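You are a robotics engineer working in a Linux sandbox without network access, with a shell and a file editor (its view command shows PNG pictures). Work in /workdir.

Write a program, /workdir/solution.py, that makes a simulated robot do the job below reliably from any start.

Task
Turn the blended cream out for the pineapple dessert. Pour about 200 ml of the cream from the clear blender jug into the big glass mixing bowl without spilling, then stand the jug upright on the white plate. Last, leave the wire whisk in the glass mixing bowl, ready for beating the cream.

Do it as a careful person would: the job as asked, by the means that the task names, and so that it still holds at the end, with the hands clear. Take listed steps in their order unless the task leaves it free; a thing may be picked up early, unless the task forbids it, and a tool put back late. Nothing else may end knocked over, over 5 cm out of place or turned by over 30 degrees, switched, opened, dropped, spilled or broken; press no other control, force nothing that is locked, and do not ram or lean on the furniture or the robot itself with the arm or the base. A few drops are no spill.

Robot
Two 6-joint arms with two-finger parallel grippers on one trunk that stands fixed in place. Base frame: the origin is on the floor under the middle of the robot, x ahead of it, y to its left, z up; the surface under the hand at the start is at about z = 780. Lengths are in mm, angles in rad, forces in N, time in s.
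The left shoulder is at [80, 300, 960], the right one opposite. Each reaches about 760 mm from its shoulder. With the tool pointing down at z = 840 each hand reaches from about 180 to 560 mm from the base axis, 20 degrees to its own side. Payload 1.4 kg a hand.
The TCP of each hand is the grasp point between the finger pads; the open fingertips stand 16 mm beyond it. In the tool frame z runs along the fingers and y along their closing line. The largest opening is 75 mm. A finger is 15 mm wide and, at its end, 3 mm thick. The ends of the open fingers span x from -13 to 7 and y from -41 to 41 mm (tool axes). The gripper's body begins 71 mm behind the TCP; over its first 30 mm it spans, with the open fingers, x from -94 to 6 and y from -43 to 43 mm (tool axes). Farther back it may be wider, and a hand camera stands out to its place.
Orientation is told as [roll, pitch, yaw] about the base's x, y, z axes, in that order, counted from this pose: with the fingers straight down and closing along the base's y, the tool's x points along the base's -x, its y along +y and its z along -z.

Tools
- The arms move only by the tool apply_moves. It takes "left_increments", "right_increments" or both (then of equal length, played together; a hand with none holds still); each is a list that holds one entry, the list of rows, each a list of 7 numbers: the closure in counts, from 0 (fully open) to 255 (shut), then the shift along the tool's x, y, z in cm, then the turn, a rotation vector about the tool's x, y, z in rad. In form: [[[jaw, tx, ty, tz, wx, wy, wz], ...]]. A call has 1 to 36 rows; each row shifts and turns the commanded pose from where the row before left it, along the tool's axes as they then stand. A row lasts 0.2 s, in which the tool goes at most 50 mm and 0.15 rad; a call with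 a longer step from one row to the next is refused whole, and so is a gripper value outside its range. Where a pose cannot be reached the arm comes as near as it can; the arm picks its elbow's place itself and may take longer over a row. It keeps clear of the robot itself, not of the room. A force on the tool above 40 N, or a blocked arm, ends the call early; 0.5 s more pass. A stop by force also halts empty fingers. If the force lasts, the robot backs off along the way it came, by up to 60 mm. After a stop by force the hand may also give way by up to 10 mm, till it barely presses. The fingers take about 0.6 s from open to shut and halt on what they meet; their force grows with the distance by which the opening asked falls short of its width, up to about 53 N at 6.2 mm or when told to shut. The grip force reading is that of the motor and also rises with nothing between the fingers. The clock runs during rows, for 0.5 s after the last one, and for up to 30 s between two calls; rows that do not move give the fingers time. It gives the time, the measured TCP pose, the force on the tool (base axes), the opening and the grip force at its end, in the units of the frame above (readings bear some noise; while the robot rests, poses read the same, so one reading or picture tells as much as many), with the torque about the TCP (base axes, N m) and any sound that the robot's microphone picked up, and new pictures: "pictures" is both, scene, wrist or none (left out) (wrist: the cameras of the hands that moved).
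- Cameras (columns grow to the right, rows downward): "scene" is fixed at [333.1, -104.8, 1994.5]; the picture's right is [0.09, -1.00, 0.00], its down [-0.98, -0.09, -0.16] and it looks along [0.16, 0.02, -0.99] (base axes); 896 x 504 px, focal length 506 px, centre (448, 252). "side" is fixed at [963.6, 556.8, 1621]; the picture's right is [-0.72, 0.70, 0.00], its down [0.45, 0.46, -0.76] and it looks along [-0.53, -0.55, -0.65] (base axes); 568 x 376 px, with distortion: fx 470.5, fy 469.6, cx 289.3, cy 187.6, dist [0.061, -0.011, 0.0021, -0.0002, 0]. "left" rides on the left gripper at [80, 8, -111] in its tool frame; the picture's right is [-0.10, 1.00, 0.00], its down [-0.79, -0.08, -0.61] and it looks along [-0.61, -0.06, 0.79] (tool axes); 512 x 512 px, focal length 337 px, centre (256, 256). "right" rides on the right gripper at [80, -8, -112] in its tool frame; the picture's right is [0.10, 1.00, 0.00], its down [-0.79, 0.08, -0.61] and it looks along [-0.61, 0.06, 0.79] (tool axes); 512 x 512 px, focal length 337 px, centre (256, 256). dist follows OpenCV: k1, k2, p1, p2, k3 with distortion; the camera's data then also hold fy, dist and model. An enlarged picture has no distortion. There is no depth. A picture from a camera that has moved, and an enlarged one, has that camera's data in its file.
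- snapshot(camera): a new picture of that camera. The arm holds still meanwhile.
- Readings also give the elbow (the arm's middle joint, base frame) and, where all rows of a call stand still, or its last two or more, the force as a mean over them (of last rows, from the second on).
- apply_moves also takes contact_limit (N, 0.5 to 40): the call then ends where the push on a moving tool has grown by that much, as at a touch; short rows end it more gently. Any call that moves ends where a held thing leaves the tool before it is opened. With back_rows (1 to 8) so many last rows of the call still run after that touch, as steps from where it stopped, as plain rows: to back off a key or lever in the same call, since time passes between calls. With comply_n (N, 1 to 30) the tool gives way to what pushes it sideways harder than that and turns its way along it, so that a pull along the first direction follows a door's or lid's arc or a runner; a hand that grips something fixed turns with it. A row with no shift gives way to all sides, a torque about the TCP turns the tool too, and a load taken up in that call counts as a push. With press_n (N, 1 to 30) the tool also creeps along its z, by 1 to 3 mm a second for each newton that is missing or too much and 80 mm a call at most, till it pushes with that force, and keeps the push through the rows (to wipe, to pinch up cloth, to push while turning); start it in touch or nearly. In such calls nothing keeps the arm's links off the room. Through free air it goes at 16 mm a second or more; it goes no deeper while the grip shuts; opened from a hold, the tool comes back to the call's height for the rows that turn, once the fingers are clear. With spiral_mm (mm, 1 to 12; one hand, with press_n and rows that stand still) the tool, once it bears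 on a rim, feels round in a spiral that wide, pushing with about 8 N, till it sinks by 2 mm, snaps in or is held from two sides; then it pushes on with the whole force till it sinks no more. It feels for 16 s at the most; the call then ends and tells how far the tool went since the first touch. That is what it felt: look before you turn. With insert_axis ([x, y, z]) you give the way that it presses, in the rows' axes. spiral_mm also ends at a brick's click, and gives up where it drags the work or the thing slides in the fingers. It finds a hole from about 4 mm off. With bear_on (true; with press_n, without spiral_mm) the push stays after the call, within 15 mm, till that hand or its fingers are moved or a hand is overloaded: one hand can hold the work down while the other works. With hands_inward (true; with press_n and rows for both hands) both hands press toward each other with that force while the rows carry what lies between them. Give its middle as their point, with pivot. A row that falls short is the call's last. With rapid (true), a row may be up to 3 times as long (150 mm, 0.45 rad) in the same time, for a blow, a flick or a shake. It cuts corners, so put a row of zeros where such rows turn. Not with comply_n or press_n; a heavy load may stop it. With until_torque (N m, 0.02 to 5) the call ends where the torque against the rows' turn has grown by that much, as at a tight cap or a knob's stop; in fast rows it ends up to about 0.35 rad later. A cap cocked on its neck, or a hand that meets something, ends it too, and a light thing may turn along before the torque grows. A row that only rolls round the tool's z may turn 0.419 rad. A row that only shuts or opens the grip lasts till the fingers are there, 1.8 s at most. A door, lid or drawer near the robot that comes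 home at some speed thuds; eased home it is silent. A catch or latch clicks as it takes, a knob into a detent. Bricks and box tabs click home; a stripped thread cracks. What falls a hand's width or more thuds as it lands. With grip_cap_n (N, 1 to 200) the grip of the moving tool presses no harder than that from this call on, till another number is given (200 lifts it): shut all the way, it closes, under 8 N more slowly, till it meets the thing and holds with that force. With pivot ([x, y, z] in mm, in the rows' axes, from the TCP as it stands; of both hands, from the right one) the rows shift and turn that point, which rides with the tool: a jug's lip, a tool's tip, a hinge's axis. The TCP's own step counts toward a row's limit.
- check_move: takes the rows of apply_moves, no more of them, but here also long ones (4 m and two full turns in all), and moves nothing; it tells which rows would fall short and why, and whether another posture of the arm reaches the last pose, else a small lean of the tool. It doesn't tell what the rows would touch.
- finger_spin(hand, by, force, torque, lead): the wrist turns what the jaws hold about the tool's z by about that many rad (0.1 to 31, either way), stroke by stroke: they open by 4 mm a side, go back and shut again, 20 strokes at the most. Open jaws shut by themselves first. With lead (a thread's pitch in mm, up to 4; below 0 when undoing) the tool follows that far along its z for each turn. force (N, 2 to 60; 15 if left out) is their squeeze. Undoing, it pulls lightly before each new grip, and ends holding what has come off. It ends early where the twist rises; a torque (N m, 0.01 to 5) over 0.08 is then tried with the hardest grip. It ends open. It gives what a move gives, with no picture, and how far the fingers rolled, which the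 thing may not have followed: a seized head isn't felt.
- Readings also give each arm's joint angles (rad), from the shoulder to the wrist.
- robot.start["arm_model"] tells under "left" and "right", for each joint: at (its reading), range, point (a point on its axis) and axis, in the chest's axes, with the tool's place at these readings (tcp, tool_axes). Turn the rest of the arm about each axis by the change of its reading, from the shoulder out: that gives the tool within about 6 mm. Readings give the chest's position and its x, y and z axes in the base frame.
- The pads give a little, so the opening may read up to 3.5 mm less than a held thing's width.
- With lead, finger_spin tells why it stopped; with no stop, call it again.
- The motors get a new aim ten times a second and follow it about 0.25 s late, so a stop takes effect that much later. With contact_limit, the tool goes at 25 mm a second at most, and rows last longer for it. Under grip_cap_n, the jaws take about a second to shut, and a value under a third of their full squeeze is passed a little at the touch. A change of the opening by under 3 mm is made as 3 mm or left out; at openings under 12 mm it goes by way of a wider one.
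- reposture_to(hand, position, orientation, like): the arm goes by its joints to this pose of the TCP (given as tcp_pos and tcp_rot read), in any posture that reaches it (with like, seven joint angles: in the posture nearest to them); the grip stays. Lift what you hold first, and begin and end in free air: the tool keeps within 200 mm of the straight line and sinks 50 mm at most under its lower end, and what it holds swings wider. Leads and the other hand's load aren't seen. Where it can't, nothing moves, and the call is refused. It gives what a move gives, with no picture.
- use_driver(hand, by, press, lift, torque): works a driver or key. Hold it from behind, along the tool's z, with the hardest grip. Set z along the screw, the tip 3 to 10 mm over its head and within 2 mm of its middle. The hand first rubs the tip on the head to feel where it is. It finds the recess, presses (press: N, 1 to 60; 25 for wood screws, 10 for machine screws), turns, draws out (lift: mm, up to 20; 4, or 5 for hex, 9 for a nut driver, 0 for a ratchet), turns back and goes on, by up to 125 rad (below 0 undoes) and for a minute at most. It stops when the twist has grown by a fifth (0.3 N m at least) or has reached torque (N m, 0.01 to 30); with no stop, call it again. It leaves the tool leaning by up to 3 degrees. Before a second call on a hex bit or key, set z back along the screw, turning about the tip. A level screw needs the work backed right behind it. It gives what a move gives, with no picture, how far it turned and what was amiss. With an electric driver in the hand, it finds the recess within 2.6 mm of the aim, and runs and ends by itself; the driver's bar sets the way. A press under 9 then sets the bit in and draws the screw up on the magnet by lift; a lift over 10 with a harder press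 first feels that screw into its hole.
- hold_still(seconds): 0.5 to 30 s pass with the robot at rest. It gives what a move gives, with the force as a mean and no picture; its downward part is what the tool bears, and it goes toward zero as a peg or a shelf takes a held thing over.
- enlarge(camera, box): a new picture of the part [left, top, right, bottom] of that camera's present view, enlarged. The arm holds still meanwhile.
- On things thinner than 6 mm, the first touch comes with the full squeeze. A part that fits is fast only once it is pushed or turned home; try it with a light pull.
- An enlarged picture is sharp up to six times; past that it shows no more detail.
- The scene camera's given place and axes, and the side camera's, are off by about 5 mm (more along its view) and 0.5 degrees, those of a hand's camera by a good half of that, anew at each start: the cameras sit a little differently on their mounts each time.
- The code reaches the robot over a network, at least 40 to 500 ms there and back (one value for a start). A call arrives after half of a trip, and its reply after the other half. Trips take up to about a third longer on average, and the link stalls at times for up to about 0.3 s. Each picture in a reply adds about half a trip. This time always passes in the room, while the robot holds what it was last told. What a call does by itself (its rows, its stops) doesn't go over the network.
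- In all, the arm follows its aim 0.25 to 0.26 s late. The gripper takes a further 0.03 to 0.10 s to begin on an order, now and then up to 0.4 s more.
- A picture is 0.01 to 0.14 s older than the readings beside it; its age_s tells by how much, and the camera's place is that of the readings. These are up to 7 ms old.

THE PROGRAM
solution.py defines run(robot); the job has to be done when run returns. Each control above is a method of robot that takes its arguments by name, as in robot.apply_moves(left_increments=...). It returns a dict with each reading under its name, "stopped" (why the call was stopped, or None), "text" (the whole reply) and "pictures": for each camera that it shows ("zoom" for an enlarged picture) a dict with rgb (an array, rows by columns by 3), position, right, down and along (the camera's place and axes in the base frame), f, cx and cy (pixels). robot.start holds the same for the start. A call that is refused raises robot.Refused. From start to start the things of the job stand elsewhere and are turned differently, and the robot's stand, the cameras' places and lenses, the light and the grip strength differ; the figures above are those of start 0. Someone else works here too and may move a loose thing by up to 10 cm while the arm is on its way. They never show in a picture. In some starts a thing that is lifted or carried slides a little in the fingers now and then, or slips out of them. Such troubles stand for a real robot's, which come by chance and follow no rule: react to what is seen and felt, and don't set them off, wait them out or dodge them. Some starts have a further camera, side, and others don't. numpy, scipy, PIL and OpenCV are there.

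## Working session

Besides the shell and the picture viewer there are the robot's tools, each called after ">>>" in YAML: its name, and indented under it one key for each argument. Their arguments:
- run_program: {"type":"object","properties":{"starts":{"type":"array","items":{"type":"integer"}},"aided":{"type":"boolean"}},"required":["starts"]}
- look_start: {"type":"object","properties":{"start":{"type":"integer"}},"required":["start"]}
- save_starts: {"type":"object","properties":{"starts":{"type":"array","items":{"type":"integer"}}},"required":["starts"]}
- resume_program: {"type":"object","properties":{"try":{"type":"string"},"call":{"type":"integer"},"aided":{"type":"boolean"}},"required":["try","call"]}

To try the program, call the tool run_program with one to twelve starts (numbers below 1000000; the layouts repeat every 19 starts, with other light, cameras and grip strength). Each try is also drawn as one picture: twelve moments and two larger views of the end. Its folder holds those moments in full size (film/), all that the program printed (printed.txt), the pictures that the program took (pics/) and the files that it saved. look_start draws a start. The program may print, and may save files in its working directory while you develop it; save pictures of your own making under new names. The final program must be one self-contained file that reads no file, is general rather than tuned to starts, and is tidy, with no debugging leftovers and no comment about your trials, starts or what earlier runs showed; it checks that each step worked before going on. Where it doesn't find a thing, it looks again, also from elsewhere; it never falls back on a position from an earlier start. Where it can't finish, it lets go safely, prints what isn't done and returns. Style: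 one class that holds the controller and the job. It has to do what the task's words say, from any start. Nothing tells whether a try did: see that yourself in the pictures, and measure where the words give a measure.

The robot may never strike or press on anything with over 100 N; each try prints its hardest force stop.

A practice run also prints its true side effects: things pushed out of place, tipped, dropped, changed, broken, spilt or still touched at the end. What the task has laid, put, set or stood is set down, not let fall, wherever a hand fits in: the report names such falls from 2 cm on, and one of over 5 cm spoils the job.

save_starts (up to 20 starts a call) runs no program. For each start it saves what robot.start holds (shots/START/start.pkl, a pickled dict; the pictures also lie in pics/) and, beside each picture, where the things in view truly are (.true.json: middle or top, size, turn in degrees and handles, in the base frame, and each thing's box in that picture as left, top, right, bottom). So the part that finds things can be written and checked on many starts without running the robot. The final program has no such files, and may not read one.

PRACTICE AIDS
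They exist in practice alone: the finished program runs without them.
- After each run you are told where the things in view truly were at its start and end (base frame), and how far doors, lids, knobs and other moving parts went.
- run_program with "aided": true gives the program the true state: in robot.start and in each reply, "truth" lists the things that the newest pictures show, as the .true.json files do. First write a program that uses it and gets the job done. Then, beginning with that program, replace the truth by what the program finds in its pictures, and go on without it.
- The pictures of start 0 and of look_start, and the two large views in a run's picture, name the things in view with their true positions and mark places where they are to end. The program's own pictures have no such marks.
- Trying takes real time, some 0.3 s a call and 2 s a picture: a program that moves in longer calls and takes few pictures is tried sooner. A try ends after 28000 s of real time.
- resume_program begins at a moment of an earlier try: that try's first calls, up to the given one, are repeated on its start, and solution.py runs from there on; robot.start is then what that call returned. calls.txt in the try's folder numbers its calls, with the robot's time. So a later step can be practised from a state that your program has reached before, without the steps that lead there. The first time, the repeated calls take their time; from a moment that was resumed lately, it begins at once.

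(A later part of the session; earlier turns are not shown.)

```bash
cd /workdir/dev; wc job.py; head -c 29000 job.py
```

```text
  838  5080 44304 job.py


class CreamJob:
    def __init__(self, robot):
        self.robot = robot
        self.reading = robot.start
        self.cameras = robot.start["pictures"]
        self.shifts = {camera: np.zeros(3) for camera in self.cameras}  # make the fixed cameras agree
        self.rng = np.random.default_rng(0)
        self.arms = {}
        for name, side in SIDES.items():
            arm = SimpleNamespace(name=name, side=side, jaw=OPEN, load=0.0, centre=np.zeros(3))
            self.arms[name] = arm
            self.resync(arm)
        self.seen = {}  # origin and axes of each thing, as the fixed cameras have them
        self.hold = None  # how the jug sits in a hand
        self.scores = {}  # how well each thing matched when it was last found
        self.tried = []  # grips that have been tried on the whisk
        self.volume = 270.0  # cream in the jug
        self.keep = None  # cream that is to stay in the jug
        self.tilt = None  # how far the jug is to be tipped for the next portion
        self.slack = 0.0  # by how much the safety margins of the plans are cut
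        self.back = 700.0  # beyond this x the table is taken to be crowded

    # ------------------------------------------------------------ moving an arm

    def pose(self, arm):
        rpy = self.reading[arm.name + "_tcp_rot"]
        return np.array(self.reading[arm.name + "_tcp_pos"]), Rotation.from_euler("xyz", rpy).as_matrix() @ POINTING_DOWN

    def joints(self, arm):
        return inverse(arm.side, *self.pose(arm))[0]

    def gap(self, arm):
        return self.reading[arm.name + "_finger_gap"]

    def resync(self, arm):
        """Work out from where the arm stands, with its load, what it is commanded to."""
        arm.aim, arm.trim = self.joints(arm), np.zeros(6)
        arm.command = forward(arm.side, counter_sag(arm.side, arm.aim, arm.load, arm.centre))[:2]

    def play(self, arm, path, load=None, jaw=None):
        """Run through joint angles, one row each, bearing the given weights. False if stopped."""
        arm.jaw = arm.jaw if jaw is None else jaw
        path = np.array(path)
        load = np.broadcast_to(arm.load if load is None else load, len(path))
        commands = np.clip(counter_sag(arm.side, path, load, arm.centre) + arm.trim, LOWER + 0.015, UPPER - 0.015)
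        targets, turns = forward(arm.side, commands)[:2]
        sags = np.linalg.norm(targets - forward(arm.side, path)[0], axis=1)
        p, R = arm.command
        steps = []
        for target, axes, sag, weight in zip(targets, turns, sags, load):
            swing = turn_vector(R.T @ axes)
            n = int(max(np.linalg.norm(target - p) / 48, np.linalg.norm(swing) / 0.145)) + 1
            shift = (target - p) / n
            for _ in range(n):
                row = [arm.jaw, *(R.T @ shift / 10).tolist(), *(swing / n).tolist()]
                p, R = p + shift, R @ turn(swing / n)
                steps.append((row, (p, R), sag, weight))
        arm.aim = path[-1]
        while steps:
            n = len(steps)
            if n > 36:
                n = min(range(36, 3, -1), key=lambda k: max(steps[k - 1][2], MAX_SAG - 15))
            rows = [[step[0] for step in steps[:n]]]
            self.reading = self.robot.apply_moves(**{arm.name + "_increments": rows}, pictures="none")
            arm.command, arm.load, steps = steps[n - 1][1], steps[n - 1][3], steps[n:]
            if self.reading["stopped"]:
                self.resync(arm)
                return False
        return True

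    def straight(self, arm, p, R=None, step=20.0, jaw=None):
        p0, R0 = forward(arm.side, arm.aim)[:2]
        swing = turn_vector(R0.T @ (R0 if R is None else R))
        t = ease(int(1.5 * max(np.linalg.norm(p - p0) / step, np.linalg.norm(swing) / 0.1)) + 2)[:, None]
        return self.play(arm, inverse(arm.side, p0 + (p - p0) * t, R0 @ turn(swing * t))[0], jaw=jaw)

    def set_jaw(self, arm, jaw):
        return self.play(arm, [arm.aim] * 8, jaw=jaw)

    def trim(self, arm):
        """Make up for the part of the way that the joints' friction has held back."""
        arm.trim = np.clip(arm.trim + 0.7 * (arm.aim - self.joints(arm)), -0.05, 0.05)

    def posts(self, *but):
        """The crowded back of the table and the things of the job, as upright cylinders (x, y, radius, top)."""
        rows = [(self.back + 1e4, 0, 1e4, TABLE + 95), (self.back + 65 + 1e4, 0, 1e4, TABLE + 155)]
        shapes = {"bowl": [(0, BOWL_RADIUS, BOWL_HEIGHT)], "plate": [(0, 100, 20)],
                  "jug": [(4, 80, 221), (-105, 18, 212)],
                  "whisk": [(x, r + 4, WHISK_HEIGHT + r - WHISK_SLOPE * x) for x, _, _, r in WHISK_BALLS]}
        for name, (origin, R) in self.seen.items():
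            if name not in but:
                rows += [(*(origin + x * R[:, 0])[:2], r, TABLE + top) for x, r, top in shapes[name]]
        return np.array(rows, float)

    def travel(self, arm, goal, jaw=None, carried=np.zeros((0, 4))):
        """Swing to the joint angles goal, over the top of whatever is in the way."""
        def raised(q):
            return np.r_[q[0], RAISED[1:4], q[4:]]

        def drawn_in(q):
            return np.r_[q[0], RAISED[1:]]

        start, posts, ways = arm.aim, self.posts(), []
        for stops in ([], [raised((start + goal) / 2)], [raised(start), raised(goal)], [drawn_in(start), drawn_in(goal)]):
            corners = [start, *stops, goal]
            path = np.vstack([a + (b - a) * ease(int(np.abs(b - a).max() / 0.08) + 2)[:, None]
                              for a, b in zip(corners, corners[1:])])
            room = clearance(arm.side, path, posts, carried)
            ways.append((min(room.min() - min(room[0], room[-1], 55) + 5, 0), path))
        arm.trim = np.zeros(6)
        if not self.play(arm, max(ways, key=lambda way: way[0])[1], jaw=jaw):
            raise RuntimeError(f"the {arm.name} arm was stopped on its way")

    def park(self, arm):
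        self.travel(arm, PARKED, AJAR)

    # ------------------------------------------------------------ looking

    def picture(self, camera, thing, origin, R, size=None):
        """A new picture with its line maps for a thing in about this pose; with a size, enlarged to that much."""
        near = origin + R @ thing.middle
        if size is None:
            picture = self.robot.snapshot(camera=camera)["pictures"][camera]
        else:
            whole = (self.robot.snapshot(camera=camera)["pictures"] if camera in SIDES else self.cameras)[camera]
            u, v, scale = project(whole, near)
            rows, columns = whole["rgb"].shape[:2]
            half = min(size * scale, rows / 2 - 1)
            u, v = np.clip(u, half, columns - half), np.clip(v, half, rows - half)
            box = [int(edge) for edge in (u - half, v - half, u + half, v + half)]
            picture = self.robot.enlarge(camera=camera, box=box)["pictures"]["zoom"]
        return {**picture, "camera": camera, "position": picture["position"] + self.shifts[camera],
                "maps": line_maps(picture, near, thing.outline)}

    def views(self, name, origins, axes, **joints):
        """The share of a thing that each fixed camera sees past the arms, as they stand or with the joints given."""
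        outline, views = THINGS[name].outline, {}
        points, weights = place(outline, origins, axes), np.abs(outline[:, 9])
        for camera in sorted(self.cameras.keys() - SIDES):
            left, right = (in_sight(self.cameras[camera], points, *arm_balls(arm.side, joints.get(arm.name, arm.aim)))
                           for arm in self.arms.values())
            views[camera] = (left & right) @ weights / weights.sum()
        return views

    def fixed_cameras(self, name, origin, R):
        """The fixed cameras, best first: a steep view tells a thing's place, a shallow one the held jug's tilt."""
        views = self.views(name, origin, R)
        favour = -0.4 if self.hold and name == "jug" else 0.4
        return sorted(views, key=lambda camera: favour * self.cameras[camera]["along"][2] - views[camera])

    def look(self, name, origin, R, spread, camera=None, tries=6000, share=1.0, enlarge=True):
        """Fit a thing that is about in this pose, with at least a share of it in view. None if it isn't there."""
        thing = THINGS[name]
        for camera in [camera] if camera else self.fixed_cameras(name, origin, R):
            picture = self.picture(camera, thing, origin, R, thing.size if enlarge else None)
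            found = fit(picture, thing.outline, origin, R, spread, self.rng, tries)
            if found.score > thing.sure * share:
                return found
        return None

    def glimpse(self, name, origin, R, arm, share=1.0):
        """Fit a thing in the picture of a hand's camera, which may point some degrees off its reading."""
        thing = THINGS[name]
        picture = self.picture(arm.name, thing, origin, R)
        rough = fit(picture, thing.outline, origin, R, [20, 20, 15, 0.06, 0.06, 0.09], self.rng, 100000, 14,
                    picture["position"])
        found = fit(picture, thing.outline, rough.origin, rough.R, [5, 5, 5, 0.03, 0.03, 0.06], self.rng)
        return found if found.score > thing.sure * share else None

    @staticmethod
    def resting(name, origin, yaw):
        if name == "whisk":
            return np.r_[origin[:2], TABLE + WHISK_HEIGHT], heading(yaw, WHISK_SLOPE)
        return np.r_[origin[:2], TABLE], heading(yaw)

    def overlook(self, arm, spot):
        """Aim a hand's camera at a spot on the table, from high up."""
        out = spot[:2] - [60, 300 * arm.side]
        pitch = np.pi / 2 + np.arctan2(390, np.linalg.norm(out) - 110) + 0.27
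        bend = min(pitch - 1.1, 1.45)
        self.travel(arm, np.array([np.arctan2(out[1], out[0]), pitch - 1.45 - bend, 1.45, bend, 0, 0]), OPEN)

    def look_again(self, name, rough, share=1.0):
        """Make sure of a rough find in an enlarged picture of a fixed camera."""
        thing = THINGS[name]
        spread = [30, 30, thing.rise, 0.008, 0.008, min(thing.spin, 0.15)]
        return self.look(name, *self.resting(name, rough.origin, yaw_of(rough.R)), spread, tries=12000, share=share)

    def scan(self, name, camera, centre, half_x, half_y):
        """The best match of a thing, turned any way, on a part of the table."""
        thing = THINGS[name]
        centre, R = self.resting(name, centre, 0.0)
        picture = self.picture(camera, thing, centre, R, None if camera in SIDES else half_y + thing.size - 80)
        doubt = [10, 0.05, 0.05] if camera in SIDES else [5, 0.008, 0.008]
        return fit(picture, thing.outline, centre, R, [half_x, half_y, *doubt, thing.spin], self.rng, 60000, 8)

    def search(self, name):
        """Hunt for a thing all over its part of the table, with one camera after another."""
        thing = THINGS[name]
        x, y, half_x, half_y = thing.region
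        near, far = ("left", "right") if y > 100 else ("right", "left")
        views = [("scene", 0), (near, 0)] if name in ("jug", "plate") else [(near, 0), ("scene", 0)]
        for camera, aside in views + [("side", 0), (near, 130), (near, -130), (far, 0)]:
            arm = self.arms.get(camera)
            if camera not in self.cameras or arm and arm.jaw == SHUT:
                continue
            if arm:
                self.overlook(arm, np.array([x - 20, y + aside]))
            rough = self.scan(name, camera, np.array([x, y]), half_x, half_y)
            if arm:
                self.park(arm)
            plain = rough.score > 1.4 * thing.sure
            found = self.look_again(name, rough, 0.7 if plain else 1.0) if rough.score > 0.8 * thing.sure else None
            if found:
                return found
            if plain and arm and name == "whisk":
                return rough  # the fixed cameras may not have it in view
        return None

    def note(self, name, found):
        self.seen[name], self.scores[name] = self.resting(name, found.origin, yaw_of(found.R)), found.score

    def find(self, name):
        """Look for a thing where it last stood, else near there, else anywhere. A hand at work may half hide it."""
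        thing, finds = THINGS[name], []

        def best():
            return max(filter(None, finds), key=lambda find: find.score, default=None)

        def matches_like_before(share):
            return best() and best().score > share * self.scores[name]

        if name in self.seen:
            share = 0.55 if self.hold else np.clip(0.7 * self.scores[name] / thing.sure, 0.55, 1)
            finds.append(self.look(name, *self.seen[name], [12, 12, thing.rise, 0.008, 0.008, 0.05], share=share))
            if not matches_like_before(0.8):
                camera = self.fixed_cameras(name, *self.seen[name])[0]
                finds.append(self.look_again(name, self.scan(name, camera, self.seen[name][0], 120, 120)))
        if not matches_like_before(0.3 if self.hold else 0.55):
            finds.append(self.search(name))
        if not best():
            raise RuntimeError(f"the {name} is nowhere to be seen")
        return best()

    def locate(self, name):
        found = self.find(name)
        self.note(name, found)
        return found

    def confirm(self, name):
        """Make sure that a thing still stands where the present move expects it."""
        found = self.find(name)
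        if np.linalg.norm((found.origin - self.seen[name][0])[:2]) > (12 if name == "plate" else 25):
            self.note(name, found)
            raise RuntimeError(f"the {name} has been moved")

    def view_jug(self):
        """Fits of the standing jug by every camera; together they settle where its handle points."""
        outline, jugs = THINGS["jug"].outline, [self.locate("jug")]
        jugs += [self.look("jug", *self.seen["jug"], [6, 6, 6, 0.008, 0.008, 0.05], camera, share=0.6)
                 for camera in self.cameras if camera not in (*SIDES, jugs[0].picture["camera"])]
        for arm in self.arms.values():
            self.overlook(arm, self.seen["jug"][0])
            rough = self.glimpse("jug", *self.seen["jug"], arm, 0.6)
            if rough:
                jugs.append(self.look("jug", rough.origin, rough.R, [4, 4, 4, 0.02, 0.02, 0.02], arm.name, share=0.6))
            self.park(arm)
        jugs = list(filter(None, jugs))
        turns = heading(np.radians(np.arange(360.0)))
        total = sum(maximum_filter1d(match(jug.picture, jug.picture["maps"][1], outline, jug.origin, jug.R @ turns),
                                     11, mode="wrap") for jug in jugs)
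        best = turns[uniform_filter1d(total, 7, mode="wrap").argmax()]
        jugs = [fit(jug.picture, outline, jug.origin, jug.R @ best, [4, 4, 4, 0.008, 0.008, 0.08], self.rng)
                for jug in jugs]
        self.note("jug", jugs[0])
        return jugs

    @staticmethod
    def measure_cream(jugs, up=None):
        """Volume of the cream at rest, from its shore line in fitted pictures of the jug, and how well that shows."""
        grid, total = np.arange(15.0, 450.0), 0.0
        for jug in jugs:
            vertical = jug.R[2] if up is None else up
            levels = np.arange(-20.0, 90.0, 0.2)
            volumes = np.array([cream_volume(vertical, level) for level in levels])
            levels, volumes = levels[volumes > 10], volumes[volumes > 10]
            signs = [match(jug.picture, jug.picture["maps"][2], cream_outline(vertical, level),
                           jug.origin[None], jug.R[None])[0] for level in levels]
            total = total + np.interp(grid, volumes, np.convolve(signs, np.hanning(7) / 3, "same"))
        return float(grid[total.argmax()]), total.max()

    def measure_standing(self):
        volume, plainness = self.measure_cream(self.view_jug(), UP)
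        if plainness < 0.25 or volume < 0.8 * PORTION:
            raise RuntimeError("no portion of cream shows in the jug")
        return volume

    # ------------------------------------------------------------ planning for the jug

    def no_plan(self, reason):
        """The error for a plan that can't be made. The next one gets slimmer margins, or else starts empty-handed."""
        if self.slack < MAX_SLACK:
            self.slack += MAX_SLACK / 2
        else:
            self.put_back()
        return RuntimeError(reason)

    def weight(self):
        return JUG_WEIGHT + 0.0098 * self.volume

    @staticmethod
    def hand_at(arm, grip, origins, axes, before=0.0, above=0.0):
        """Joint angles and their margin for a grip on the jug in these poses."""
        R = axes @ grip.axes
        return inverse(arm.side, origins + axes @ grip.point - before * R[..., 2] + above * UP, R)

    def approach_ease(self, arm, grip, origins, axes, posts=None):
        """Positive where a hand can come down and take a thing in these poses; the more the better."""
        posts, worst = self.posts(grip.thing) if posts is None else posts, 1.0
        for before, above in grip.approach:
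            q, margin = self.hand_at(arm, grip, origins, axes, before, above)
            room = clearance(arm.side, q, posts)
            worst = np.minimum(worst, np.minimum((margin - 0.12 + self.slack) / 0.2, (room - 6 + 130 * self.slack) / 25))
        return worst

    def bearing_ease(self, arm, grip, origins, axes):
        """Positive where an arm can hold the jug still in the air; the more the better."""
        q, margin = self.hand_at(arm, grip, origins, axes)
        command = counter_sag(arm.side, q, self.weight(), grip.axes.T @ (JUG_CENTRE - grip.point))
        sag = np.linalg.norm(forward(arm.side, command)[0] - forward(arm.side, q)[0], axis=-1)
        return np.minimum((margin - 0.14 + self.slack) / 0.2, (MAX_SAG + 40 * self.slack - sag) / 20).clip(max=1.0)

    @staticmethod
    def headroom(arm, grip, origins, axes, posts, aside):
        """By how much the jug and the hand on it would have to rise to pass over everything."""
        balls = hand_balls(arm.side)
        balls = np.vstack([JUG_BALLS, np.c_[place(balls, grip.point, grip.axes), balls[:, 3]]])
        beside, over = gaps(place(balls, origins, axes), balls[:, 3], posts)
        beside[..., :2] += aside
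        return np.where(beside < aside, 20 - over, 0).max((-1, -2)).clip(0)

    def route(self, arm, grip, start, goal):
        """Poses (x, y, z, yaw, tilt) that take the jug from start to goal clear of everything."""
        goal = np.r_[goal[:3], start[3] + wrap(goal[3] - start[3]), goal[4]]
        change = np.abs(goal - start)
        n = int(np.clip(max(np.linalg.norm(change[:3]) / 14, np.hypot(*change[3:]) / 0.06), 5, 21))
        way = start + (goal - start) * np.r_[0, ease(n)][:, None]
        axes = heading(way[:, 3], way[:, 4])
        balls, posts = place(JUG_BALLS, way[:, :3], axes), self.posts("jug")
        posts[:2, 0] = np.maximum(posts[:2, 0], posts[:2, 2] + balls[0, :, 0].max() + 12)  # as far as it reaches now
        rise = np.maximum(self.headroom(arm, grip, way[:, :3], axes, posts, 22.0),
                          TABLE + HOVER - (balls[..., 2] - JUG_BALLS[:, 3]).min(-1))
        way[:, 2] += uniform_filter1d(maximum_filter1d(rise, 5), 5)

        def shift(a, b):
            return a + (b - a) * ease(int(min(np.ceil(abs(b[2] - a[2]) / 8 - 0.2), 6)) or 1)[:, None]

        return np.vstack([shift(start, way[0]), way[1:], shift(way[-1], goal)])

    def best_goal(self, arm, grip, start, goals, merit):
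        """Of these poses of the jug, the one of most merit to which the arm can carry it from start, if any."""
        for k in np.argsort(-merit)[:min(25, np.sum(merit > 0))]:
            if start is not None:
                way = self.route(arm, grip, start, goals[k])
                q, margin = self.hand_at(arm, grip, way[:, :3], heading(way[:, 3], way[:, 4]))
                if margin.min() < 0.03 - 0.8 * self.slack or np.abs(np.diff(q, axis=0)).max() > 0.45:
                    continue
            return SimpleNamespace(pose=goals[k], merit=merit[k])
        return None

    def over_bowl(self, yaw, tilt):
        """Pose of the jug with its lip a little short of the bowl's middle, as low as the rim allows."""
        yaw, tilt = np.broadcast_arrays(yaw, tilt)
        height = BOWL_HEIGHT + 20 + 95 / np.tan(np.minimum(tilt, 1.35) + 0.11)
        lip = self.seen["bowl"][0] - 25 * heading(yaw)[..., 0] + height[..., None] * UP
        return np.concatenate([lip - heading(yaw, tilt) @ LIP, yaw[..., None], tilt[..., None]], -1)

    def pouring_goal(self, arm, grip, start=None):
        yaws, merit = np.radians(np.arange(-180, 180, 5.0)), 1.0
        for tilt in (1.45, 1.25, REST_TILT):
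            goals = self.over_bowl(yaws, tilt)
            origins, axes = goals[:, :3], heading(yaws, goals[:, 4])
            blocked = self.headroom(arm, grip, origins, axes, self.posts("jug"), 5.0) > 12
            views = self.views("jug", origins, axes, **{arm.name: self.hand_at(arm, grip, origins, axes)[0]})
            shown = (2 * np.max(list(views.values()), 0) - 0.3).clip(0.02)
            merit = np.minimum(merit, np.minimum(self.bearing_ease(arm, grip, origins, axes) - 9 * blocked, shown))
        return self.best_goal(arm, grip, start, goals, merit)

    def plate_goal(self, arm, grip, start=None):
        yaws = np.radians(np.arange(-180, 180, 5.0))
        origins, axes = self.seen["plate"][0] + PLATE_FLOOR * UP + 0 * yaws[:, None], heading(yaws)
        merit = np.minimum(self.approach_ease(arm, grip, origins, axes),
                           self.bearing_ease(arm, grip, origins + HOVER * UP, axes))
        return self.best_goal(arm, grip, start, np.c_[origins + HOVER * UP, yaws, 0 * yaws], merit)

    def swapping_goal(self, arm, grip, start, takers):
        """A free place on the table where this hand can leave the jug to one of the takers."""
        x, y, yaws = (a.ravel() for a in np.meshgrid(np.arange(500, 700, 25.0), np.arange(-125, 230, 25.0),
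                                                     np.radians(np.arange(-180, 180, 10.0))))
        origins, axes = np.c_[x, y, TABLE + 0 * x], heading(yaws)
        merit = self.approach_ease(arm, grip, origins, axes)
        origins, axes, yaws, merit = (a[merit > 0] for a in (origins, axes, yaws, merit))
        room = np.maximum(*gaps(place(JUG_BALLS, origins, axes), JUG_BALLS[:, 3], self.posts("jug"))).min((-1, -2))
        merit = np.min([merit, (room - 22) / 25,
                        np.max([self.approach_ease(*taker, origins, axes) for taker in takers], 0)], 0)
        merit *= np.where(self.bearing_ease(arm, grip, origins + HOVER * UP, axes) > 0, 1.0, 0.5)
        merit /= 1 + np.linalg.norm(origins[:, :2] - start[:2], axis=1) / 1000
        return self.best_goal(arm, grip, start, np.c_[origins + HOVER * UP, yaws, 0 * yaws], merit)

    # ------------------------------------------------------------ handling the jug

    def sight(self, arm, grip, origin, R, first):
        """The pose of a thing as the camera of the approaching hand has it. None if it isn't there."""
        if grip.thing == "jug":
            found = self.glimpse("near jug", origin, R, arm) if first else \
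                self.look("near jug", origin, R, [6, 6, 6, 0.02, 0.02, 0.02], arm.name, 12000, 0.75, False)
            return found and (found.origin, found.R)
        spread = [28, 28, 2, 0.015, 0.015, 0.08] if first else [4, 4, 2, 0.015, 0.015, 0.02]
        found = self.look("near whisk", origin, R, spread, arm.name, 30000, enlarge=False)
        if not found or np.linalg.norm(found.origin - origin) > 50:
            return None
        return np.r_[found.origin[:2], origin[2]], heading(yaw_of(found.R), WHISK_SLOPE)

    def reach_for(self, arm, grip):
        """Bring the open fingers to a grip on a thing, guided by the hand's camera. False if it has moved."""
        origin, R = self.seen[grip.thing]
        self.travel(arm, self.hand_at(arm, grip, origin, R, *grip.approach[0])[0], AJAR)
        if grip.thing == "jug":
            if not self.look("jug", origin, R, [4, 4, 4, 0.008, 0.008, 0.02], share=0.6):
                self.park(arm)
                return False
        for k, ((gap, above), step) in enumerate(zip(grip.approach[1:], (35, 18, 12, 10))):
            axes = R @ grip.axes
            went = self.straight(arm, origin + R @ grip.point - gap * axes[:, 2] + above * UP, axes, step)
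            pose = went and (self.sight(arm, grip, origin, R, k == 0) if k < 2 else (origin, R))
            if not pose:
                self.withdraw(arm, np.array(grip.approach[k::-1]) - (gap, above))
                return False
            origin, R = pose
            if k in (1, 2):
                self.trim(arm)
        return True

    def withdraw(self, arm, stops):
        """Draw the fingers back along their length and up, by these amounts in turn, and park the arm."""
        p, R = forward(arm.side, arm.aim)[:2]
        arm.trim = np.zeros(6)
        for k, (back, up) in enumerate(stops):
            self.straight(arm, p - back * R[:, 2] + up * UP, step=12 + 8 * k)
        self.park(arm)

    def let_go(self, arm, grip):
        self.hold = None
        self.play(arm, [self.joints(arm)] * 2, load=0.0)
        self.set_jaw(arm, AJAR)
        if np.linalg.norm(self.pose(arm)[0] - arm.command[0]) > 20:
            self.resync(arm)
        self.withdraw(arm, grip.approach[-2::-1])

    def take_jug(self, arm, grip):
        if not self.reach_for(arm, grip):
            self.view_jug()
            raise RuntimeError("the jug was not where the hand went for it")
        self.set_jaw(arm, SHUT)
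        if abs(self.gap(arm) - grip.width) > 4.5:
            self.let_go(arm, grip)
            self.view_jug()
            raise RuntimeError("the fingers have missed the jug")
        arm.aim, arm.trim = self.joints(arm), np.zeros(6)
        self.hold = SimpleNamespace(arm=arm, nominal=grip, standing=True)
        found = self.look("jug", *self.seen["jug"], [10, 10, 6, 0.01, 0.01, 0.06], share=0.7)
        self.tie(*(self.resting("jug", found.origin, yaw_of(found.R)) if found else self.seen["jug"]))
        self.hold.home = self.hold.pose

    def tie(self, origin, R):
        """Note where the held jug is while the arm aims as it does now."""
        hold = self.hold
        p, axes = forward(hold.arm.side, hold.arm.aim)[:2]
        hold.grip = SimpleNamespace(**{**vars(hold.nominal), "axes": R.T @ axes})
        hold.offset = p - origin - R @ hold.grip.point
        hold.origin, hold.R = origin, R
        hold.pose = np.r_[origin, yaw_of(R), tilt_of(R)]
        hold.arm.centre = hold.nominal.axes.T @ (JUG_CENTRE - hold.nominal.point)

    def move_jug(self, way, load=None):
        """Take the held jug through the poses of way."""
        hold = self.hold
        arm, axes = hold.arm, heading(way[:, 3], way[:, 4])
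        path = self.hand_at(arm, hold.grip, way[:, :3] + hold.offset, axes)[0]
        load = np.broadcast_to(self.weight() if load is None else load, len(path))
        path += (arm.aim - self.hand_at(arm, hold.grip, hold.pose[:3] + hold.offset, heading(*hold.pose[3:]))[0]) \
            * (1 - np.linspace(0, 1, min(len(path), 4) + 1)[1:].take(range(len(path)), mode="clip"))[:, None]
        hold.pose, hold.origin, hold.R = way[-1], way[-1, :3], axes[-1]
        went = self.play(arm, path, load)
        if self.gap(arm) < hold.nominal.width / 2:
            self.let_go(arm, hold.nominal)
            raise RuntimeError("the jug has slipped out of the fingers")
        if not went:
            p, axes = forward(arm.side, arm.aim)[:2]
            R = axes @ hold.grip.axes.T
            self.tie(p - hold.offset - R @ hold.grip.point, R)
            raise RuntimeError("the arm with the jug was stopped")

    def carry(self, goal, land=False):
        """Take the held jug to goal; with land, let what is under it take its weight there."""
        hold = self.hold
        way = self.route(hold.arm, hold.grip, hold.pose, goal)
        shares = np.ones(len(way))
        if hold.standing:
            way, shares = np.vstack([[hold.pose] * 3, way]), np.r_[0.3, 0.6, 0.85, shares]
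        if land:
            way, shares = np.vstack([way, [way[-1]] * 6]), np.r_[shares, 1 - ease(5), 0]
        hold.standing = land
        self.move_jug(way, shares * self.weight())

    def see_held(self, tie=True):
        """See where the held jug has really got to."""
        hold = self.hold
        for spread, tries in (([12, 12, 14, 0.06, 0.06, 0.06], 8000), ([30, 30, 30, 0.2, 0.2, 0.2], 60000)):
            found = self.look("jug", hold.origin, hold.R, spread, tries=tries, share=0.7)
            if found:
                if tie:
                    self.tie(found.origin, found.R)
                return found
        return None

    def set_down(self, goal, onto=None):
        """Stand the jug under the pose goal and let go; where the arm can hover there, line it up first."""
        hold = self.hold
        if self.bearing_ease(hold.arm, hold.grip, goa
```

```bash
cd /workdir/dev; tail -c +28900 job.py
```

```text
, line it up first."""
        hold = self.hold
        if self.bearing_ease(hold.arm, hold.grip, goal[:3], heading(goal[3])) > -0.2:
            self.carry(goal)
            for _ in range(4):
                if not self.see_held() or (np.linalg.norm(hold.pose[:2] - goal[:2]) < 4 and hold.R[2, 2] > np.cos(0.03)):
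                    break
                goal = np.r_[goal[:3], hold.pose[3], 0]
                self.move_jug(hold.pose + (goal - hold.pose) * ease(5)[:, None])
            if onto:
                self.confirm(onto)
            rest = np.r_[goal[:2], goal[2] - HOVER - 3, hold.pose[3], 0]
            way = np.vstack([hold.pose + (rest - hold.pose) * ease(12)[:, None], [rest] * 7])
            self.move_jug(way, self.weight() * np.r_[np.ones(12), 1 - ease(6), 0])
        else:
            rest = goal - [0, 0, HOVER, 0, 0]
            self.carry(rest, land=True)
        self.seen["jug"] = np.r_[rest[:2], goal[2] - HOVER], heading(rest[3])
        self.let_go(hold.arm, hold.nominal)

    def choose_grip(self, goal_for, takers):
        """Arm and grip for the standing jug: one that reaches the goal, else one that can pass the jug on."""
        origin, R = self.seen["jug"]
        start = np.r_[origin, yaw_of(R), 0]
        passing = partial(self.swapping_goal, takers=takers)
        handles = HANDLE_GRIPS + STEEP_GRIPS
        for grips, aim in ((handles, goal_for), (handles, passing), (RIM_GRIPS, passing)):
            options = []
            for arm, grip in product(self.arms.values(), grips):
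                handy = self.approach_ease(arm, grip, origin, R)
                goal = handy > 0 and aim(arm, grip, start)
                if goal:
                    strain = max(-self.bearing_ease(arm, grip, origin, R), 0)
                    options.append((grip.liking * min(handy, goal.merit) / (1 + strain), arm, grip))
            if options:
                return max(options, key=lambda option: option[0])[1:]
        raise self.no_plan("no hand can get at the jug")

    def fetch_jug(self, goal_for):
        """Get the jug into a hand that can take it to goal_for(arm, grip, start); returns that pose."""
        for _ in range(8):
            hold = self.hold
            if not hold:
                for name in ("jug", "bowl", "plate"):
                    self.locate(name)
                with suppress(RuntimeError):
                    self.locate("whisk")
            elif not any(hold.nominal is grip for grip in RIM_GRIPS):
                goal = goal_for(hold.arm, hold.grip, hold.pose)
                if goal:
                    return goal.pose
            takers = [taker for taker in product(self.arms.values(), HANDLE_GRIPS) if goal_for(*taker)]
            if not takers:
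                raise self.no_plan("no arm can bring the jug to where it is needed")
            if not hold:
                self.take_jug(*self.choose_grip(goal_for, takers))
                continue
            goal = self.swapping_goal(hold.arm, hold.grip, hold.pose, takers)
            if not goal:
                raise self.no_plan("there is no place to pass the jug on")
            self.set_down(goal.pose)
        raise RuntimeError("the jug could not be taken by its handle")

    # ------------------------------------------------------------ pouring

    def tip(self, yaw, tilt, step):
        """Tilt the jug about its lip over the bowl, by about a step a row."""
        hold = self.hold
        goal = self.over_bowl(hold.pose[3] + wrap(yaw - hold.pose[3]), tilt)
        shift = np.linalg.norm(lip_of(goal) - lip_of(hold.pose))
        n = int(1.5 * max(abs(tilt - hold.pose[4]) / step, shift / 8)) + 3
        load = self.weight()
        self.volume = min(self.volume, volume_kept(tilt))
        self.move_jug(hold.pose + (goal - hold.pose) * ease(n)[:, None], np.linspace(load, self.weight(), n))

    def watch_lip(self, yaw, tie):
        """The jug as it is seen over the bowl, and how far its lip is from where it belongs."""
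        found = self.see_held(tie)
        if not found:
            self.tip(yaw, REST_TILT, 0.05)
            raise RuntimeError("the jug does not show over the bowl")
        return found, np.linalg.norm(found.origin + found.R @ LIP - lip_of(self.over_bowl(yaw, tilt_of(found.R))))

    def pour_to(self, yaw, tilt):
        """Tip the jug by small steps up to a tilt and let the cream run. Returns the tilt that was reached."""
        hold = self.hold
        resting = hold.pose
        onset = min(tilt_to_keep(self.volume), tilt) - 0.05
        for k in range(4):
            self.tip(yaw, onset - 0.02, 0.035)
            self.watch_lip(yaw, True)
            self.tip(yaw, onset, 0.02)
            found, astray = self.watch_lip(yaw, False)
            if astray < 14:
                break
        try:
            self.confirm("bowl")
        except RuntimeError:
            self.move_jug(hold.pose + (resting - hold.pose) * ease(12)[:, None])
            raise
        for _ in range(15):
            missing = tilt - tilt_of(found.R)
            if missing < 0.004 or astray > 35:
                break
            self.tip(yaw, hold.pose[4] + np.clip(0.6 * missing, 0.006, 0.04), 0.008)
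            found, astray = self.watch_lip(yaw, False)
        if astray < 35:
            self.reading = self.robot.hold_still(seconds=7)
        return tilt_of(found.R)

    def gauge(self, yaw, reached):
        """Tip the jug back and measure what is left; where the cream is out of sight, go by the tilt reached."""
        self.tip(yaw, REST_TILT, 0.05)
        self.reading = self.robot.hold_still(seconds=4)
        volume, plainness = self.measure_cream([self.watch_lip(yaw, True)[0]])
        return volume if plainness > 0.24 else volume_kept(reached)

    def pour_cream(self):
        """Pour in portions, each a little short of what is still wanted, and measure after each."""
        if self.keep is None:
            self.volume = self.measure_standing()
            self.keep = max(self.volume - PORTION, 20)
            self.tilt = tilt_to_keep(self.keep) - 0.02
        goal = self.fetch_jug(self.pouring_goal)
        self.carry(goal)
        yaw = goal[3]
        self.watch_lip(yaw, True)
        for _ in range(5):
            self.confirm("bowl")
            reached = self.pour_to(yaw, self.tilt)
            self.volume = self.gauge(yaw, reached)
            if self.volume < self.keep + 8:
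                return
            self.tilt = reached + min(tilt_to_keep(self.keep) - tilt_to_keep(self.volume), 0.05)
        raise RuntimeError("too little cream has come out")

    # ------------------------------------------------------------ the jug on the plate

    def on_plate(self):
        jug, plate = self.locate("jug"), self.locate("plate")
        return np.linalg.norm((jug.origin - plate.origin)[:2]) < 30

    def place_jug(self):
        if self.hold:
            self.locate("plate")
        if self.hold or not self.on_plate():
            self.set_down(self.fetch_jug(self.plate_goal), "plate")
            if not self.on_plate():
                raise RuntimeError("the jug does not stand in the middle of the plate")

    # ------------------------------------------------------------ the whisk

    def bowl_goal(self, arm, grip):
        """Pose of the whisk with its wires on the bowl's floor and its handle on the rim that suits this grip best."""
        yaws, rolls = (a.ravel() for a in np.meshgrid(np.radians(np.arange(-180, 180, 10.0)), np.arange(-0.9, 1, 0.15)))
        axes = heading(yaws, 0.47) @ turn(np.multiply.outer(rolls, [1.0, 0, 0]))
        origins = self.seen["bowl"][0] + INSET * heading(yaws)[..., 0] + 42 * UP - 92 * axes[..., 0]
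        around = self.posts("whisk", "bowl")
        rim = np.c_[self.seen["bowl"][0][:2] + circle(112, 0, 36)[1:, :2], np.tile([9, TABLE + BOWL_HEIGHT], (36, 1))]
        merit = np.minimum(self.approach_ease(arm, grip, origins, axes, around),
                           self.approach_ease(arm, grip, origins + 60 * UP, axes, around))
        origins, axes, merit = (a[merit > 0] for a in (origins, axes, merit))
        merit *= self.approach_ease(arm, grip, origins, axes, rim).clip(max=0.4) / (1 + np.abs((axes @ grip.axes)[:, 2, 1]))
        return (origins[merit.argmax()], axes[merit.argmax()]) if (merit > 0).any() else None

    def table_goal(self, arm, grip):
        """A free place on the table where this grip can leave the whisk for the other hand."""
        x, y, yaws = (a.ravel() for a in np.meshgrid(np.arange(430, 600, 30.0), np.arange(-100, 110, 30.0),
                                                     np.radians(np.arange(-180, 180, 15.0))))
        origins, axes = np.c_[x, y, TABLE + WHISK_HEIGHT + 0 * x], heading(yaws, WHISK_SLOPE)
        balls = place(WHISK_BALLS, origins, axes)
        room = np.maximum(*gaps(balls, WHISK_BALLS[:, 3], self.posts("whisk"))).min((-1, -2))
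        merit = np.min([(room - 15) / 25, (balls[..., 0].min(-1) - 400) / 25,
                        self.approach_ease(arm, grip, origins, axes)], 0)
        origins, axes, merit = (a[merit > 0] for a in (origins, axes, merit))
        other = next(other for other in self.arms.values() if other is not arm)
        handy = [self.approach_ease(other, g, origins, axes) for g in WHISK_GRIPS if self.bowl_goal(other, g)]
        merit = np.minimum(merit, np.max([0 * merit, *handy], 0))
        return (origins[merit.argmax()], axes[merit.argmax()]) if (merit > 0).any() else None

    def plan_whisk(self):
        """Arm, grip and the function that gives its goal: the bowl if it can be reached."""
        options = [(min(self.approach_ease(arm, grip, *self.seen["whisk"]), 0.7) * grip.liking
                    * 0.7 ** sum(grip is used for used in self.tried), arm, grip)
                   for arm in self.arms.values() for grip in WHISK_GRIPS]
        options.sort(key=lambda option: -option[0])
        for goal_for in (self.bowl_goal, self.table_goal):
            for merit, arm, grip in options:
                if merit > 0 and goal_for(arm, grip):
                    return arm, grip, goal_for
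        raise self.no_plan("no hand can get at the whisk")

    def carry_whisk(self, origin, R):
        """Bring the held whisk to hover over this pose."""
        arm, grip = self.hold.arm, self.hold.nominal
        carried = np.c_[(WHISK_BALLS[:, :3] - grip.point) @ grip.axes, WHISK_BALLS[:, 3]]
        arm.trim = np.zeros(6)
        if self.hold.standing:
            self.hold.standing = False
            p, axes = self.pose(arm)
            self.straight(arm, p - 35 * axes[:, 2] + 40 * UP, step=12)
        if self.gap(arm) > 12:
            self.travel(arm, self.hand_at(arm, grip, origin, R, 0, 110)[0], carried=carried)
        if self.gap(arm) <= 12:
            self.let_go(arm, grip)
            raise RuntimeError("the whisk has slipped out of the fingers")

    def lay_whisk(self, origin, R):
        """Lower the hovering whisk into this pose and let go."""
        arm = self.hold.arm
        aim = origin + R @ self.hold.nominal.point
        self.straight(arm, aim + 55 * UP, step=12)
        self.trim(arm)
        for depth in (8, 20, 32):
            self.straight(arm, aim - depth * UP, step=5)
            if self.pose(arm)[0][2] > aim[2] - depth + 11:
                break
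        self.let_go(arm, self.hold.nominal)

    def take_whisk(self):
        self.locate("whisk")
        arm, grip, goal_for = self.plan_whisk()
        self.tried.append(grip)
        if not self.reach_for(arm, grip):
            raise RuntimeError("the whisk has been moved")
        self.set_jaw(arm, SHUT)
        if not 14 < self.gap(arm) < 24:
            self.let_go(arm, grip)
            raise RuntimeError("the fingers have missed the whisk's handle")
        self.hold = SimpleNamespace(arm=arm, nominal=grip, goal_for=goal_for, standing=True,
                                    home=self.seen.pop("whisk"))

    def in_bowl(self):
        """Whether the whisk shows in the bowl, lying any way round."""
        middle, R = self.locate("bowl").origin + 84 * UP, heading(0.0, 0.47)
        if self.look("whisk", middle, R, [50, 50, 5, 0.06, 0.06, np.pi], tries=60000, share=1.55):
            return True
        arm = self.arms["left" if middle[1] > 0 else "right"]
        self.overlook(arm, middle)
        found = self.look("whisk", middle, R, [70, 70, 15, 0.08, 0.08, np.pi], arm.name, 60000, 1.55)
        self.park(arm)
        return bool(found)

    def place_whisk(self):
        if not self.hold and "whisk" not in self.seen and self.in_bowl():
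            return
        for _ in range(2):
            self.locate("bowl")
            if not self.hold:
                self.take_whisk()
            goal_for = self.hold.goal_for
            goal = goal_for(self.hold.arm, self.hold.nominal)
            if not goal:
                raise self.no_plan("the whisk cannot be brought to the bowl")
            self.carry_whisk(*goal)
            self.confirm("bowl")
            self.lay_whisk(*goal)
            if goal_for == self.bowl_goal:
                break
        if not self.in_bowl():
            raise RuntimeError("the whisk does not lie in the bowl")

    # ------------------------------------------------------------ the job

    def survey(self):
        """Take the hands out of the view, find the jug and make the fixed cameras agree on it."""
        for arm in self.arms.values():
            self.straight(arm, arm.command[0] + [-40, 0, 70], step=45, jaw=AJAR)
            self.play(arm, arm.aim + (PARKED - arm.aim) * ease(12)[:, None])
        self.locate("jug")
        origin, R = self.seen["jug"]
        self.back = max(self.back, origin[0] + 50)
        for camera in self.fixed_cameras("jug", origin, R):
            found = self.look("jug", origin, R, [14, 14, 12, 0.008, 0.008, 0.03], camera, 20000)
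            if found:
                self.shifts[camera] += origin - found.origin

    def put_back(self):
        """Return what is in a hand to where it was taken from."""
        hold = self.hold
        if hold and hold.standing:
            self.let_go(hold.arm, hold.nominal)
        elif hold and hold.nominal.thing == "jug":
            self.set_down(hold.home + [0, 0, HOVER, 0, 0])
        elif hold:
            self.carry_whisk(*hold.home)
            self.lay_whisk(*hold.home)

    def achieve(self, step):
        """Try a step until it has worked. Returns what went wrong last if it never does."""
        self.slack = 0.0
        for _ in range(9):
            try:
                return step()
            except (RuntimeError, self.robot.Refused) as error:
                trouble = str(error)
        return trouble

    def run(self):
        steps = [(self.survey, "finding the jug"), (self.pour_cream, "pouring the cream"),
                 (self.place_jug, "standing the jug on the plate"), (self.place_whisk, "leaving the whisk in the bowl"),
                 (self.place_jug, "checking that the jug still stands on the plate")]
        for k, (step, _) in enumerate(steps):
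            trouble = self.achieve(step)
            if trouble:
                self.achieve(self.put_back)
                print(f"Stopped because {trouble}. Not done: {', '.join(title for _, title in steps[k:])}.")
                return
        print("The cream is poured, the jug stands on the plate and the whisk lies in the bowl.")
```

View /workdir/runs/038_start46/x_0.png

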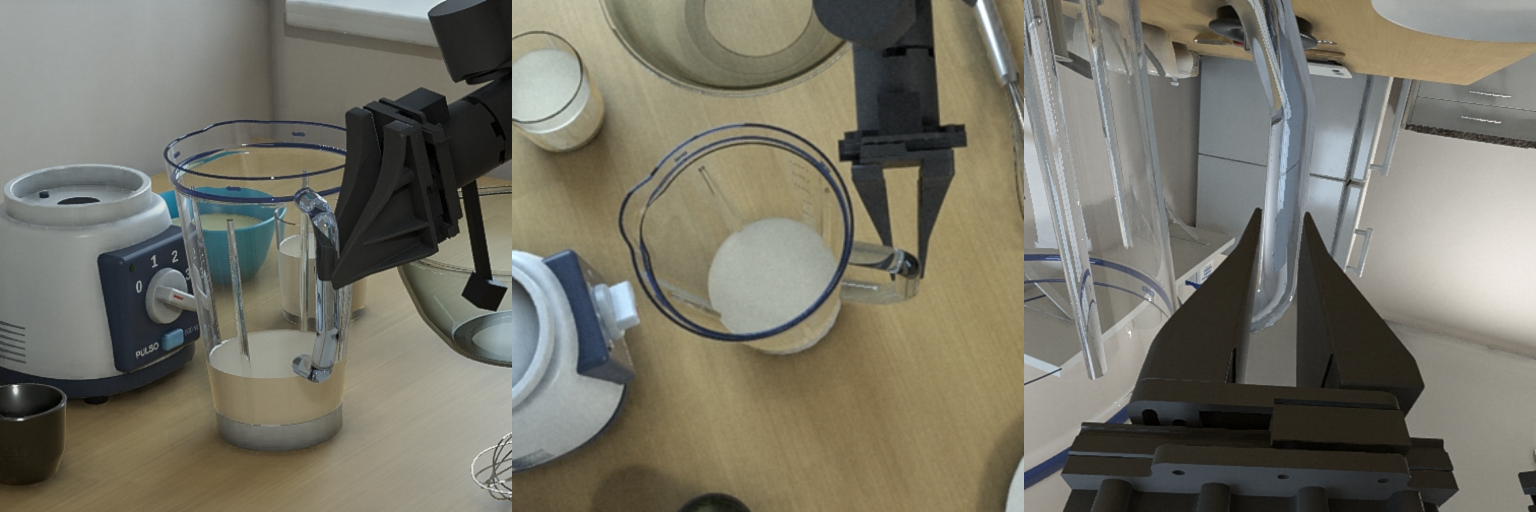

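```bash
cd /workdir; head -c 5000 runs/038_start46/log.txt | cut -c1-220 | tail -32; cat dev/dbg.py; cat dev/fin.sh
```

```text
[20|39s] fetch_jug pouring_goal
  [21] fit jug side (690 73 780 y-18.4 t0.3 s0.3) 0.461 d [-0. -1.  0.] [ 0.3  0.3 -0.1]
  [21|39s] search bowl
    [22|44s] scan bowl right [590, -260] 200 280
      [23] fit bowl right (643 -181 788 y-0.1 t-3.0 s-3.8) 0.348 d [53. 79.  8.] [-3.8 -3.  -0. ]
      scan -> (643 -181 788 y-0.1 t-3.0 s-3.8) 0.348
    [25] fit bowl side (620 -167 781 y-0.1 t0.1 s0.2) 0.350 d [-24.  14.   1.] [0.2 0.1 0. ]
    search -> (620 -167 781 y-0.1 t0.1 s0.2) 0.350
  [25|48s] search plate
    [25|48s] scan plate scene [540, 280] 210 260
      [26] fit plate scene (499 367 784 y0.0 t-0.1 s-0.1) 0.689 d [-41.  87.   4.] [-0.1 -0.1  0. ]
      scan -> (499 367 784 y0.0 t-0.1 s-0.1) 0.689
    [27] fit plate side (502 359 784 y-0.0 t-0.1 s0.1) 0.739 d [ 3. -8.  4.] [ 0.1 -0.1 -0. ]
    search -> (502 359 784 y-0.0 t-0.1 s0.1) 0.739
  [27|48s] search whisk
    [28|54s] scan whisk right [460, -20] 150 260
      [29] fit whisk right (491 51 796 y85.2 t-1.6 s-0.6) 0.427 d [30. 71. -6.] [ 3.8  1.6 85.2]
      scan -> (491 51 796 y85.2 t-1.6 s-0.6) 0.427
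    [31] fit whisk side (447 15 800 y83.9 t-4.2 s-1.0) 0.456 d [-39.  40.   3.] [-1.1 -0.  -1.3]
    search -> (447 15 800 y83.9 t-4.2 s-1.0) 0.456
  [31|58s] take_jug right STEEP_GRIPS0
    [31|58s] reach_for right STEEP_GRIPS0
      [33] fit jug side (690 73 780 y-18.4 t0.3 s0.4) 0.463 d [-0.  0.  0.] [0.4 0.3 0. ]
      [34] right at [564.  39. 999.] err [ 2. -2.  1.] [ 0.1  0.3 -0.9] lag 3 gap 40.0 F [4.4, 2.1, 1.2]
      [35] fit near jug right (705 80 804 y-22.3 t-5.0 s1.8) 0.308 d [12. 12. 24.] [ 1.6 -5.1 -4. ]
      [35] fit near jug right (705 80 804 y-22.1 t-5.1 s1.8) 0.315 d [0. 0. 0.] [-0.  -0.1  0.3]
      [36] right at [570.  76. 984.] err [ 0. -3.  7.] [ 0.2 -0.1  0.1] lag 8 gap 40.0 F [-8.2, -4.2, 1.9]
      [37] fit near jug right (700 81 806 y-21.4 t-4.6 s2.1) 0.257 d [-5. -1.  2.] [0.4 0.6 0.6]
      [38] right at [571.  92. 958.] err [-2. -2. -3.] [-0.3 -0.1 -0.1] lag 5 gap 40.0 F [-5.4, -3.8, 0.8]
      [39] right at [586. 140. 958.] err [-3.  8. 17.] [ 1.4 -2.5  1.5] lag 21 gap 39.8 F [-9.0, -5.7, 1.1]
      reach_for -> True
    [40] right at [586. 139. 956.]


# ======== development logging ========
import pickle, time, traceback, os
np.set_printoptions(linewidth=200, suppress=True, precision=1)
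LOG = open('log.txt', 'w')
def log(*a):
    print(*a, file=LOG); LOG.flush()
class Counted:
    def __init__(s, robot, n=0): s.r = robot; s.n = n; s.start = robot.start; s.Refused = robot.Refused; s.last = robot.start; s.truth = {}; s.note(robot.start)
    def note(s, r):
        t = r.get('truth')
        if t:
            for x in (t['things'] if isinstance(t, dict) else t): s.truth[x['name']] = x
    def __getattr__(s, k):
        f = getattr(s.r, k)
        def g(**kw):
            s.n += 1; r = f(**kw); s.last = r if 'time' in r else s.last; s.note(r)
            if r.get('stopped'): log('  !! call', s.n, 'stopped:', r['stopped'])
            for line in r.get('text', '').split('\n'):
                if 'sound' in line.lower() or 'hear' in line.lower() or 'short' in line.lower(): log('  ~~ call', s.n, line[:200])
            return r
        return g
NAMES = dict(jug='blender jug', bowl='glass mixing bowl', plate='side plate', whisk='whisk')
def fp(o, R): return '(%.0f %.0f %.0f y%.1f t%.1f s%.1f)' % (*o, np.degrees(yaw_of(R)), np.degrees(tilt_of(R)), np.degrees(np.arcsin(R[2, 1])))
def show(a):
    if isinstance(a, SimpleNamespace):
        if hasattr(a, 'side'): return a.name
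        if hasattr(a, 'merit'): return show(a.pose) + ' m%.2f' % a.merit
        if hasattr(a, 'score'): return fp(a.origin, a.R) + ' %.3f' % a.score
        if hasattr(a, 'point'):
            return next((f'{n}{k}' for n in ('HANDLE_GRIPS', 'STEEP_GRIPS', 'RIM_GRIPS', 'WHISK_GRIPS') for k, g in enumerate(globals().get(n, [])) if g is a), 'grip')
    if isinstance(a, np.ndarray):
        if a.shape == (5,): return '[%.0f %.0f %.0f y%.1f t%.1f]' % (*a[:3], *np.degrees(a[3:]))
        if a.size > 6: return '<%s>' % 'x'.join(map(str, a.shape))
        return str(np.round(a, 2).tolist())
    if isinstance(a, (tuple, list)): return '(' + ', '.join(map(show, a)) + ')'
    if isinstance(a, (float, np.floating)): return '%.2f' % a
    if callable(a): return getattr(a, '__name__', 'fn')
    return str(a)[:60]
DEPTH = [0]
def traced(name):
    f = getattr(CreamJob, name, None)
    if f is None: return
    if isinstance(CreamJob.__dict__[name], staticmethod): f = (lambda f0: lambda self, *a, **k: f0(*a, **k))(f)
    def g(self, *a, **k):
        log('  ' * DEPTH[0] + f'[{self.robot.n}|{self.robot.last.get("time", 0):.0f}s] {name}', *map(show, a))
        DEPTH[0] += 1
        try: r = f(self, *a, **k)
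        except RuntimeError as e:
            if DEPTH[0] == 1: log('  !! RAISED', e)
            raise
        finally: DEPTH[0] -= 1
        if r is not None: log('  ' * DEPTH[0] + f'  {name} ->', show(r))
        return r
    g.__name__ = name
    setattr(CreamJob, name, g)
for _n in TRACE if 'TRACE' in globals() else ('no_plan search scan view_jug in_bowl gauge take_jug turn_jug set_down let_go carry fetch_jug reach_for pour_to pour_cream measure_cream plan_whisk measure_standing take_whisk put_back lay_whisk place_jug place_whisk recover give_up').split(): traced(_n)
_fit = fit
FITS = []
def fit(picture, outline, origin, R, spread, rng, tries=6000, keep=3, pivot=None):
    r = _fit(picture, outline, origin, R, spread, rng, tries, keep, pivot)
    name = next((n for n, t in THINGS.items() if t.outline is outline), '?')
    cam = 'wrist' if picture['position'][2] < 1500 and picture['position'][0] < 800 and picture['rgb'].shape[0] == picture['rgb'].shape[1] else 'fixed'
    d = R.T @ (r.origin - origin)
    log('  ' * DEPTH[0] + f'[{JOB[0].robot.n}] fit {name} {picture["camera"]}', show(r), 'd', np.round(d), np.round(np.degrees(turn_vector(R.T @ r.R)), 1))
    FITS.append((JOB[0].robot.n, name, origin, R, spread, r.origin, r.R, r.score, JOB[0].robot.truth.get(NAMES.get(name)), {k: picture[k] for k in ('f', 'cx', 'cy', 'position')})); pickle.dump(FITS, open('fits.pkl', 'wb'))
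    return r
_play = CreamJob.play
def play(self, arm, path, load=None, jaw=None):
    ok = _play(self, arm, path, load, jaw)
    if VERBOSE or not ok or arm.load or (self.pose(arm)[0][2] < 1000 and len(path) and arm.aim is not None):
        p, R = self.pose(arm); a, B = forward(arm.side, arm.aim)[:2]
        log('  ' * DEPTH[0] + f'[{self.robot.n}] {arm.name} at', np.round(p), 'err', np.round(p - a), np.round(np.degrees(turn_vector(R @ B.T)), 1), 'lag %.0f' % np.linalg.norm(p - arm.command[0]), 'gap', self.gap(arm), 'F', self.reading[arm.name + '_contact_force'])
    return ok
CreamJob.play = play
JOB = [None]; VERBOSE = False
def checkpoint(job, tag):
    d = {k: v for k, v in job.__dict__.items() if k not in ('robot',)}
    pickle.dump(d, open(f'ck_{tag}.pkl', 'wb')); log('CHECKPOINT', tag, 'call', job.robot.n)
def restore(robot, path):
    job = CreamJob.__new__(CreamJob); job.__dict__.update(pickle.load(open(path, 'rb'))); job.robot = Counted(robot); JOB[0] = job
    return job
def begin(robot):
    JOB[0] = CreamJob(Counted(robot)); return JOB[0]
def guarded(f):
    def run(robot):
        try: f(robot)
        except Exception: log(traceback.format_exc()); print('EXC')
    return run

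_mc = CreamJob.measure_cream
def measure_cream(self, jugs, up=None):
    jugs = list(jugs)
    if len(jugs) > 1: log('   each', [show(_mc(self, [j], up)) for j in jugs])
    return _mc(self, jugs, up)
CreamJob.measure_cream = measure_cream
#!/bin/bash
cd /workdir/dev; (cat sol.py job.py; printf '\n\ndef run(robot):\n    CreamJob(robot).run()\n') > ../solution.py; python -c "import ast;ast.parse(open('/workdir/solution.py').read())"; awk 'length>120{print FILENAME": "FNR}' ../solution.py
```

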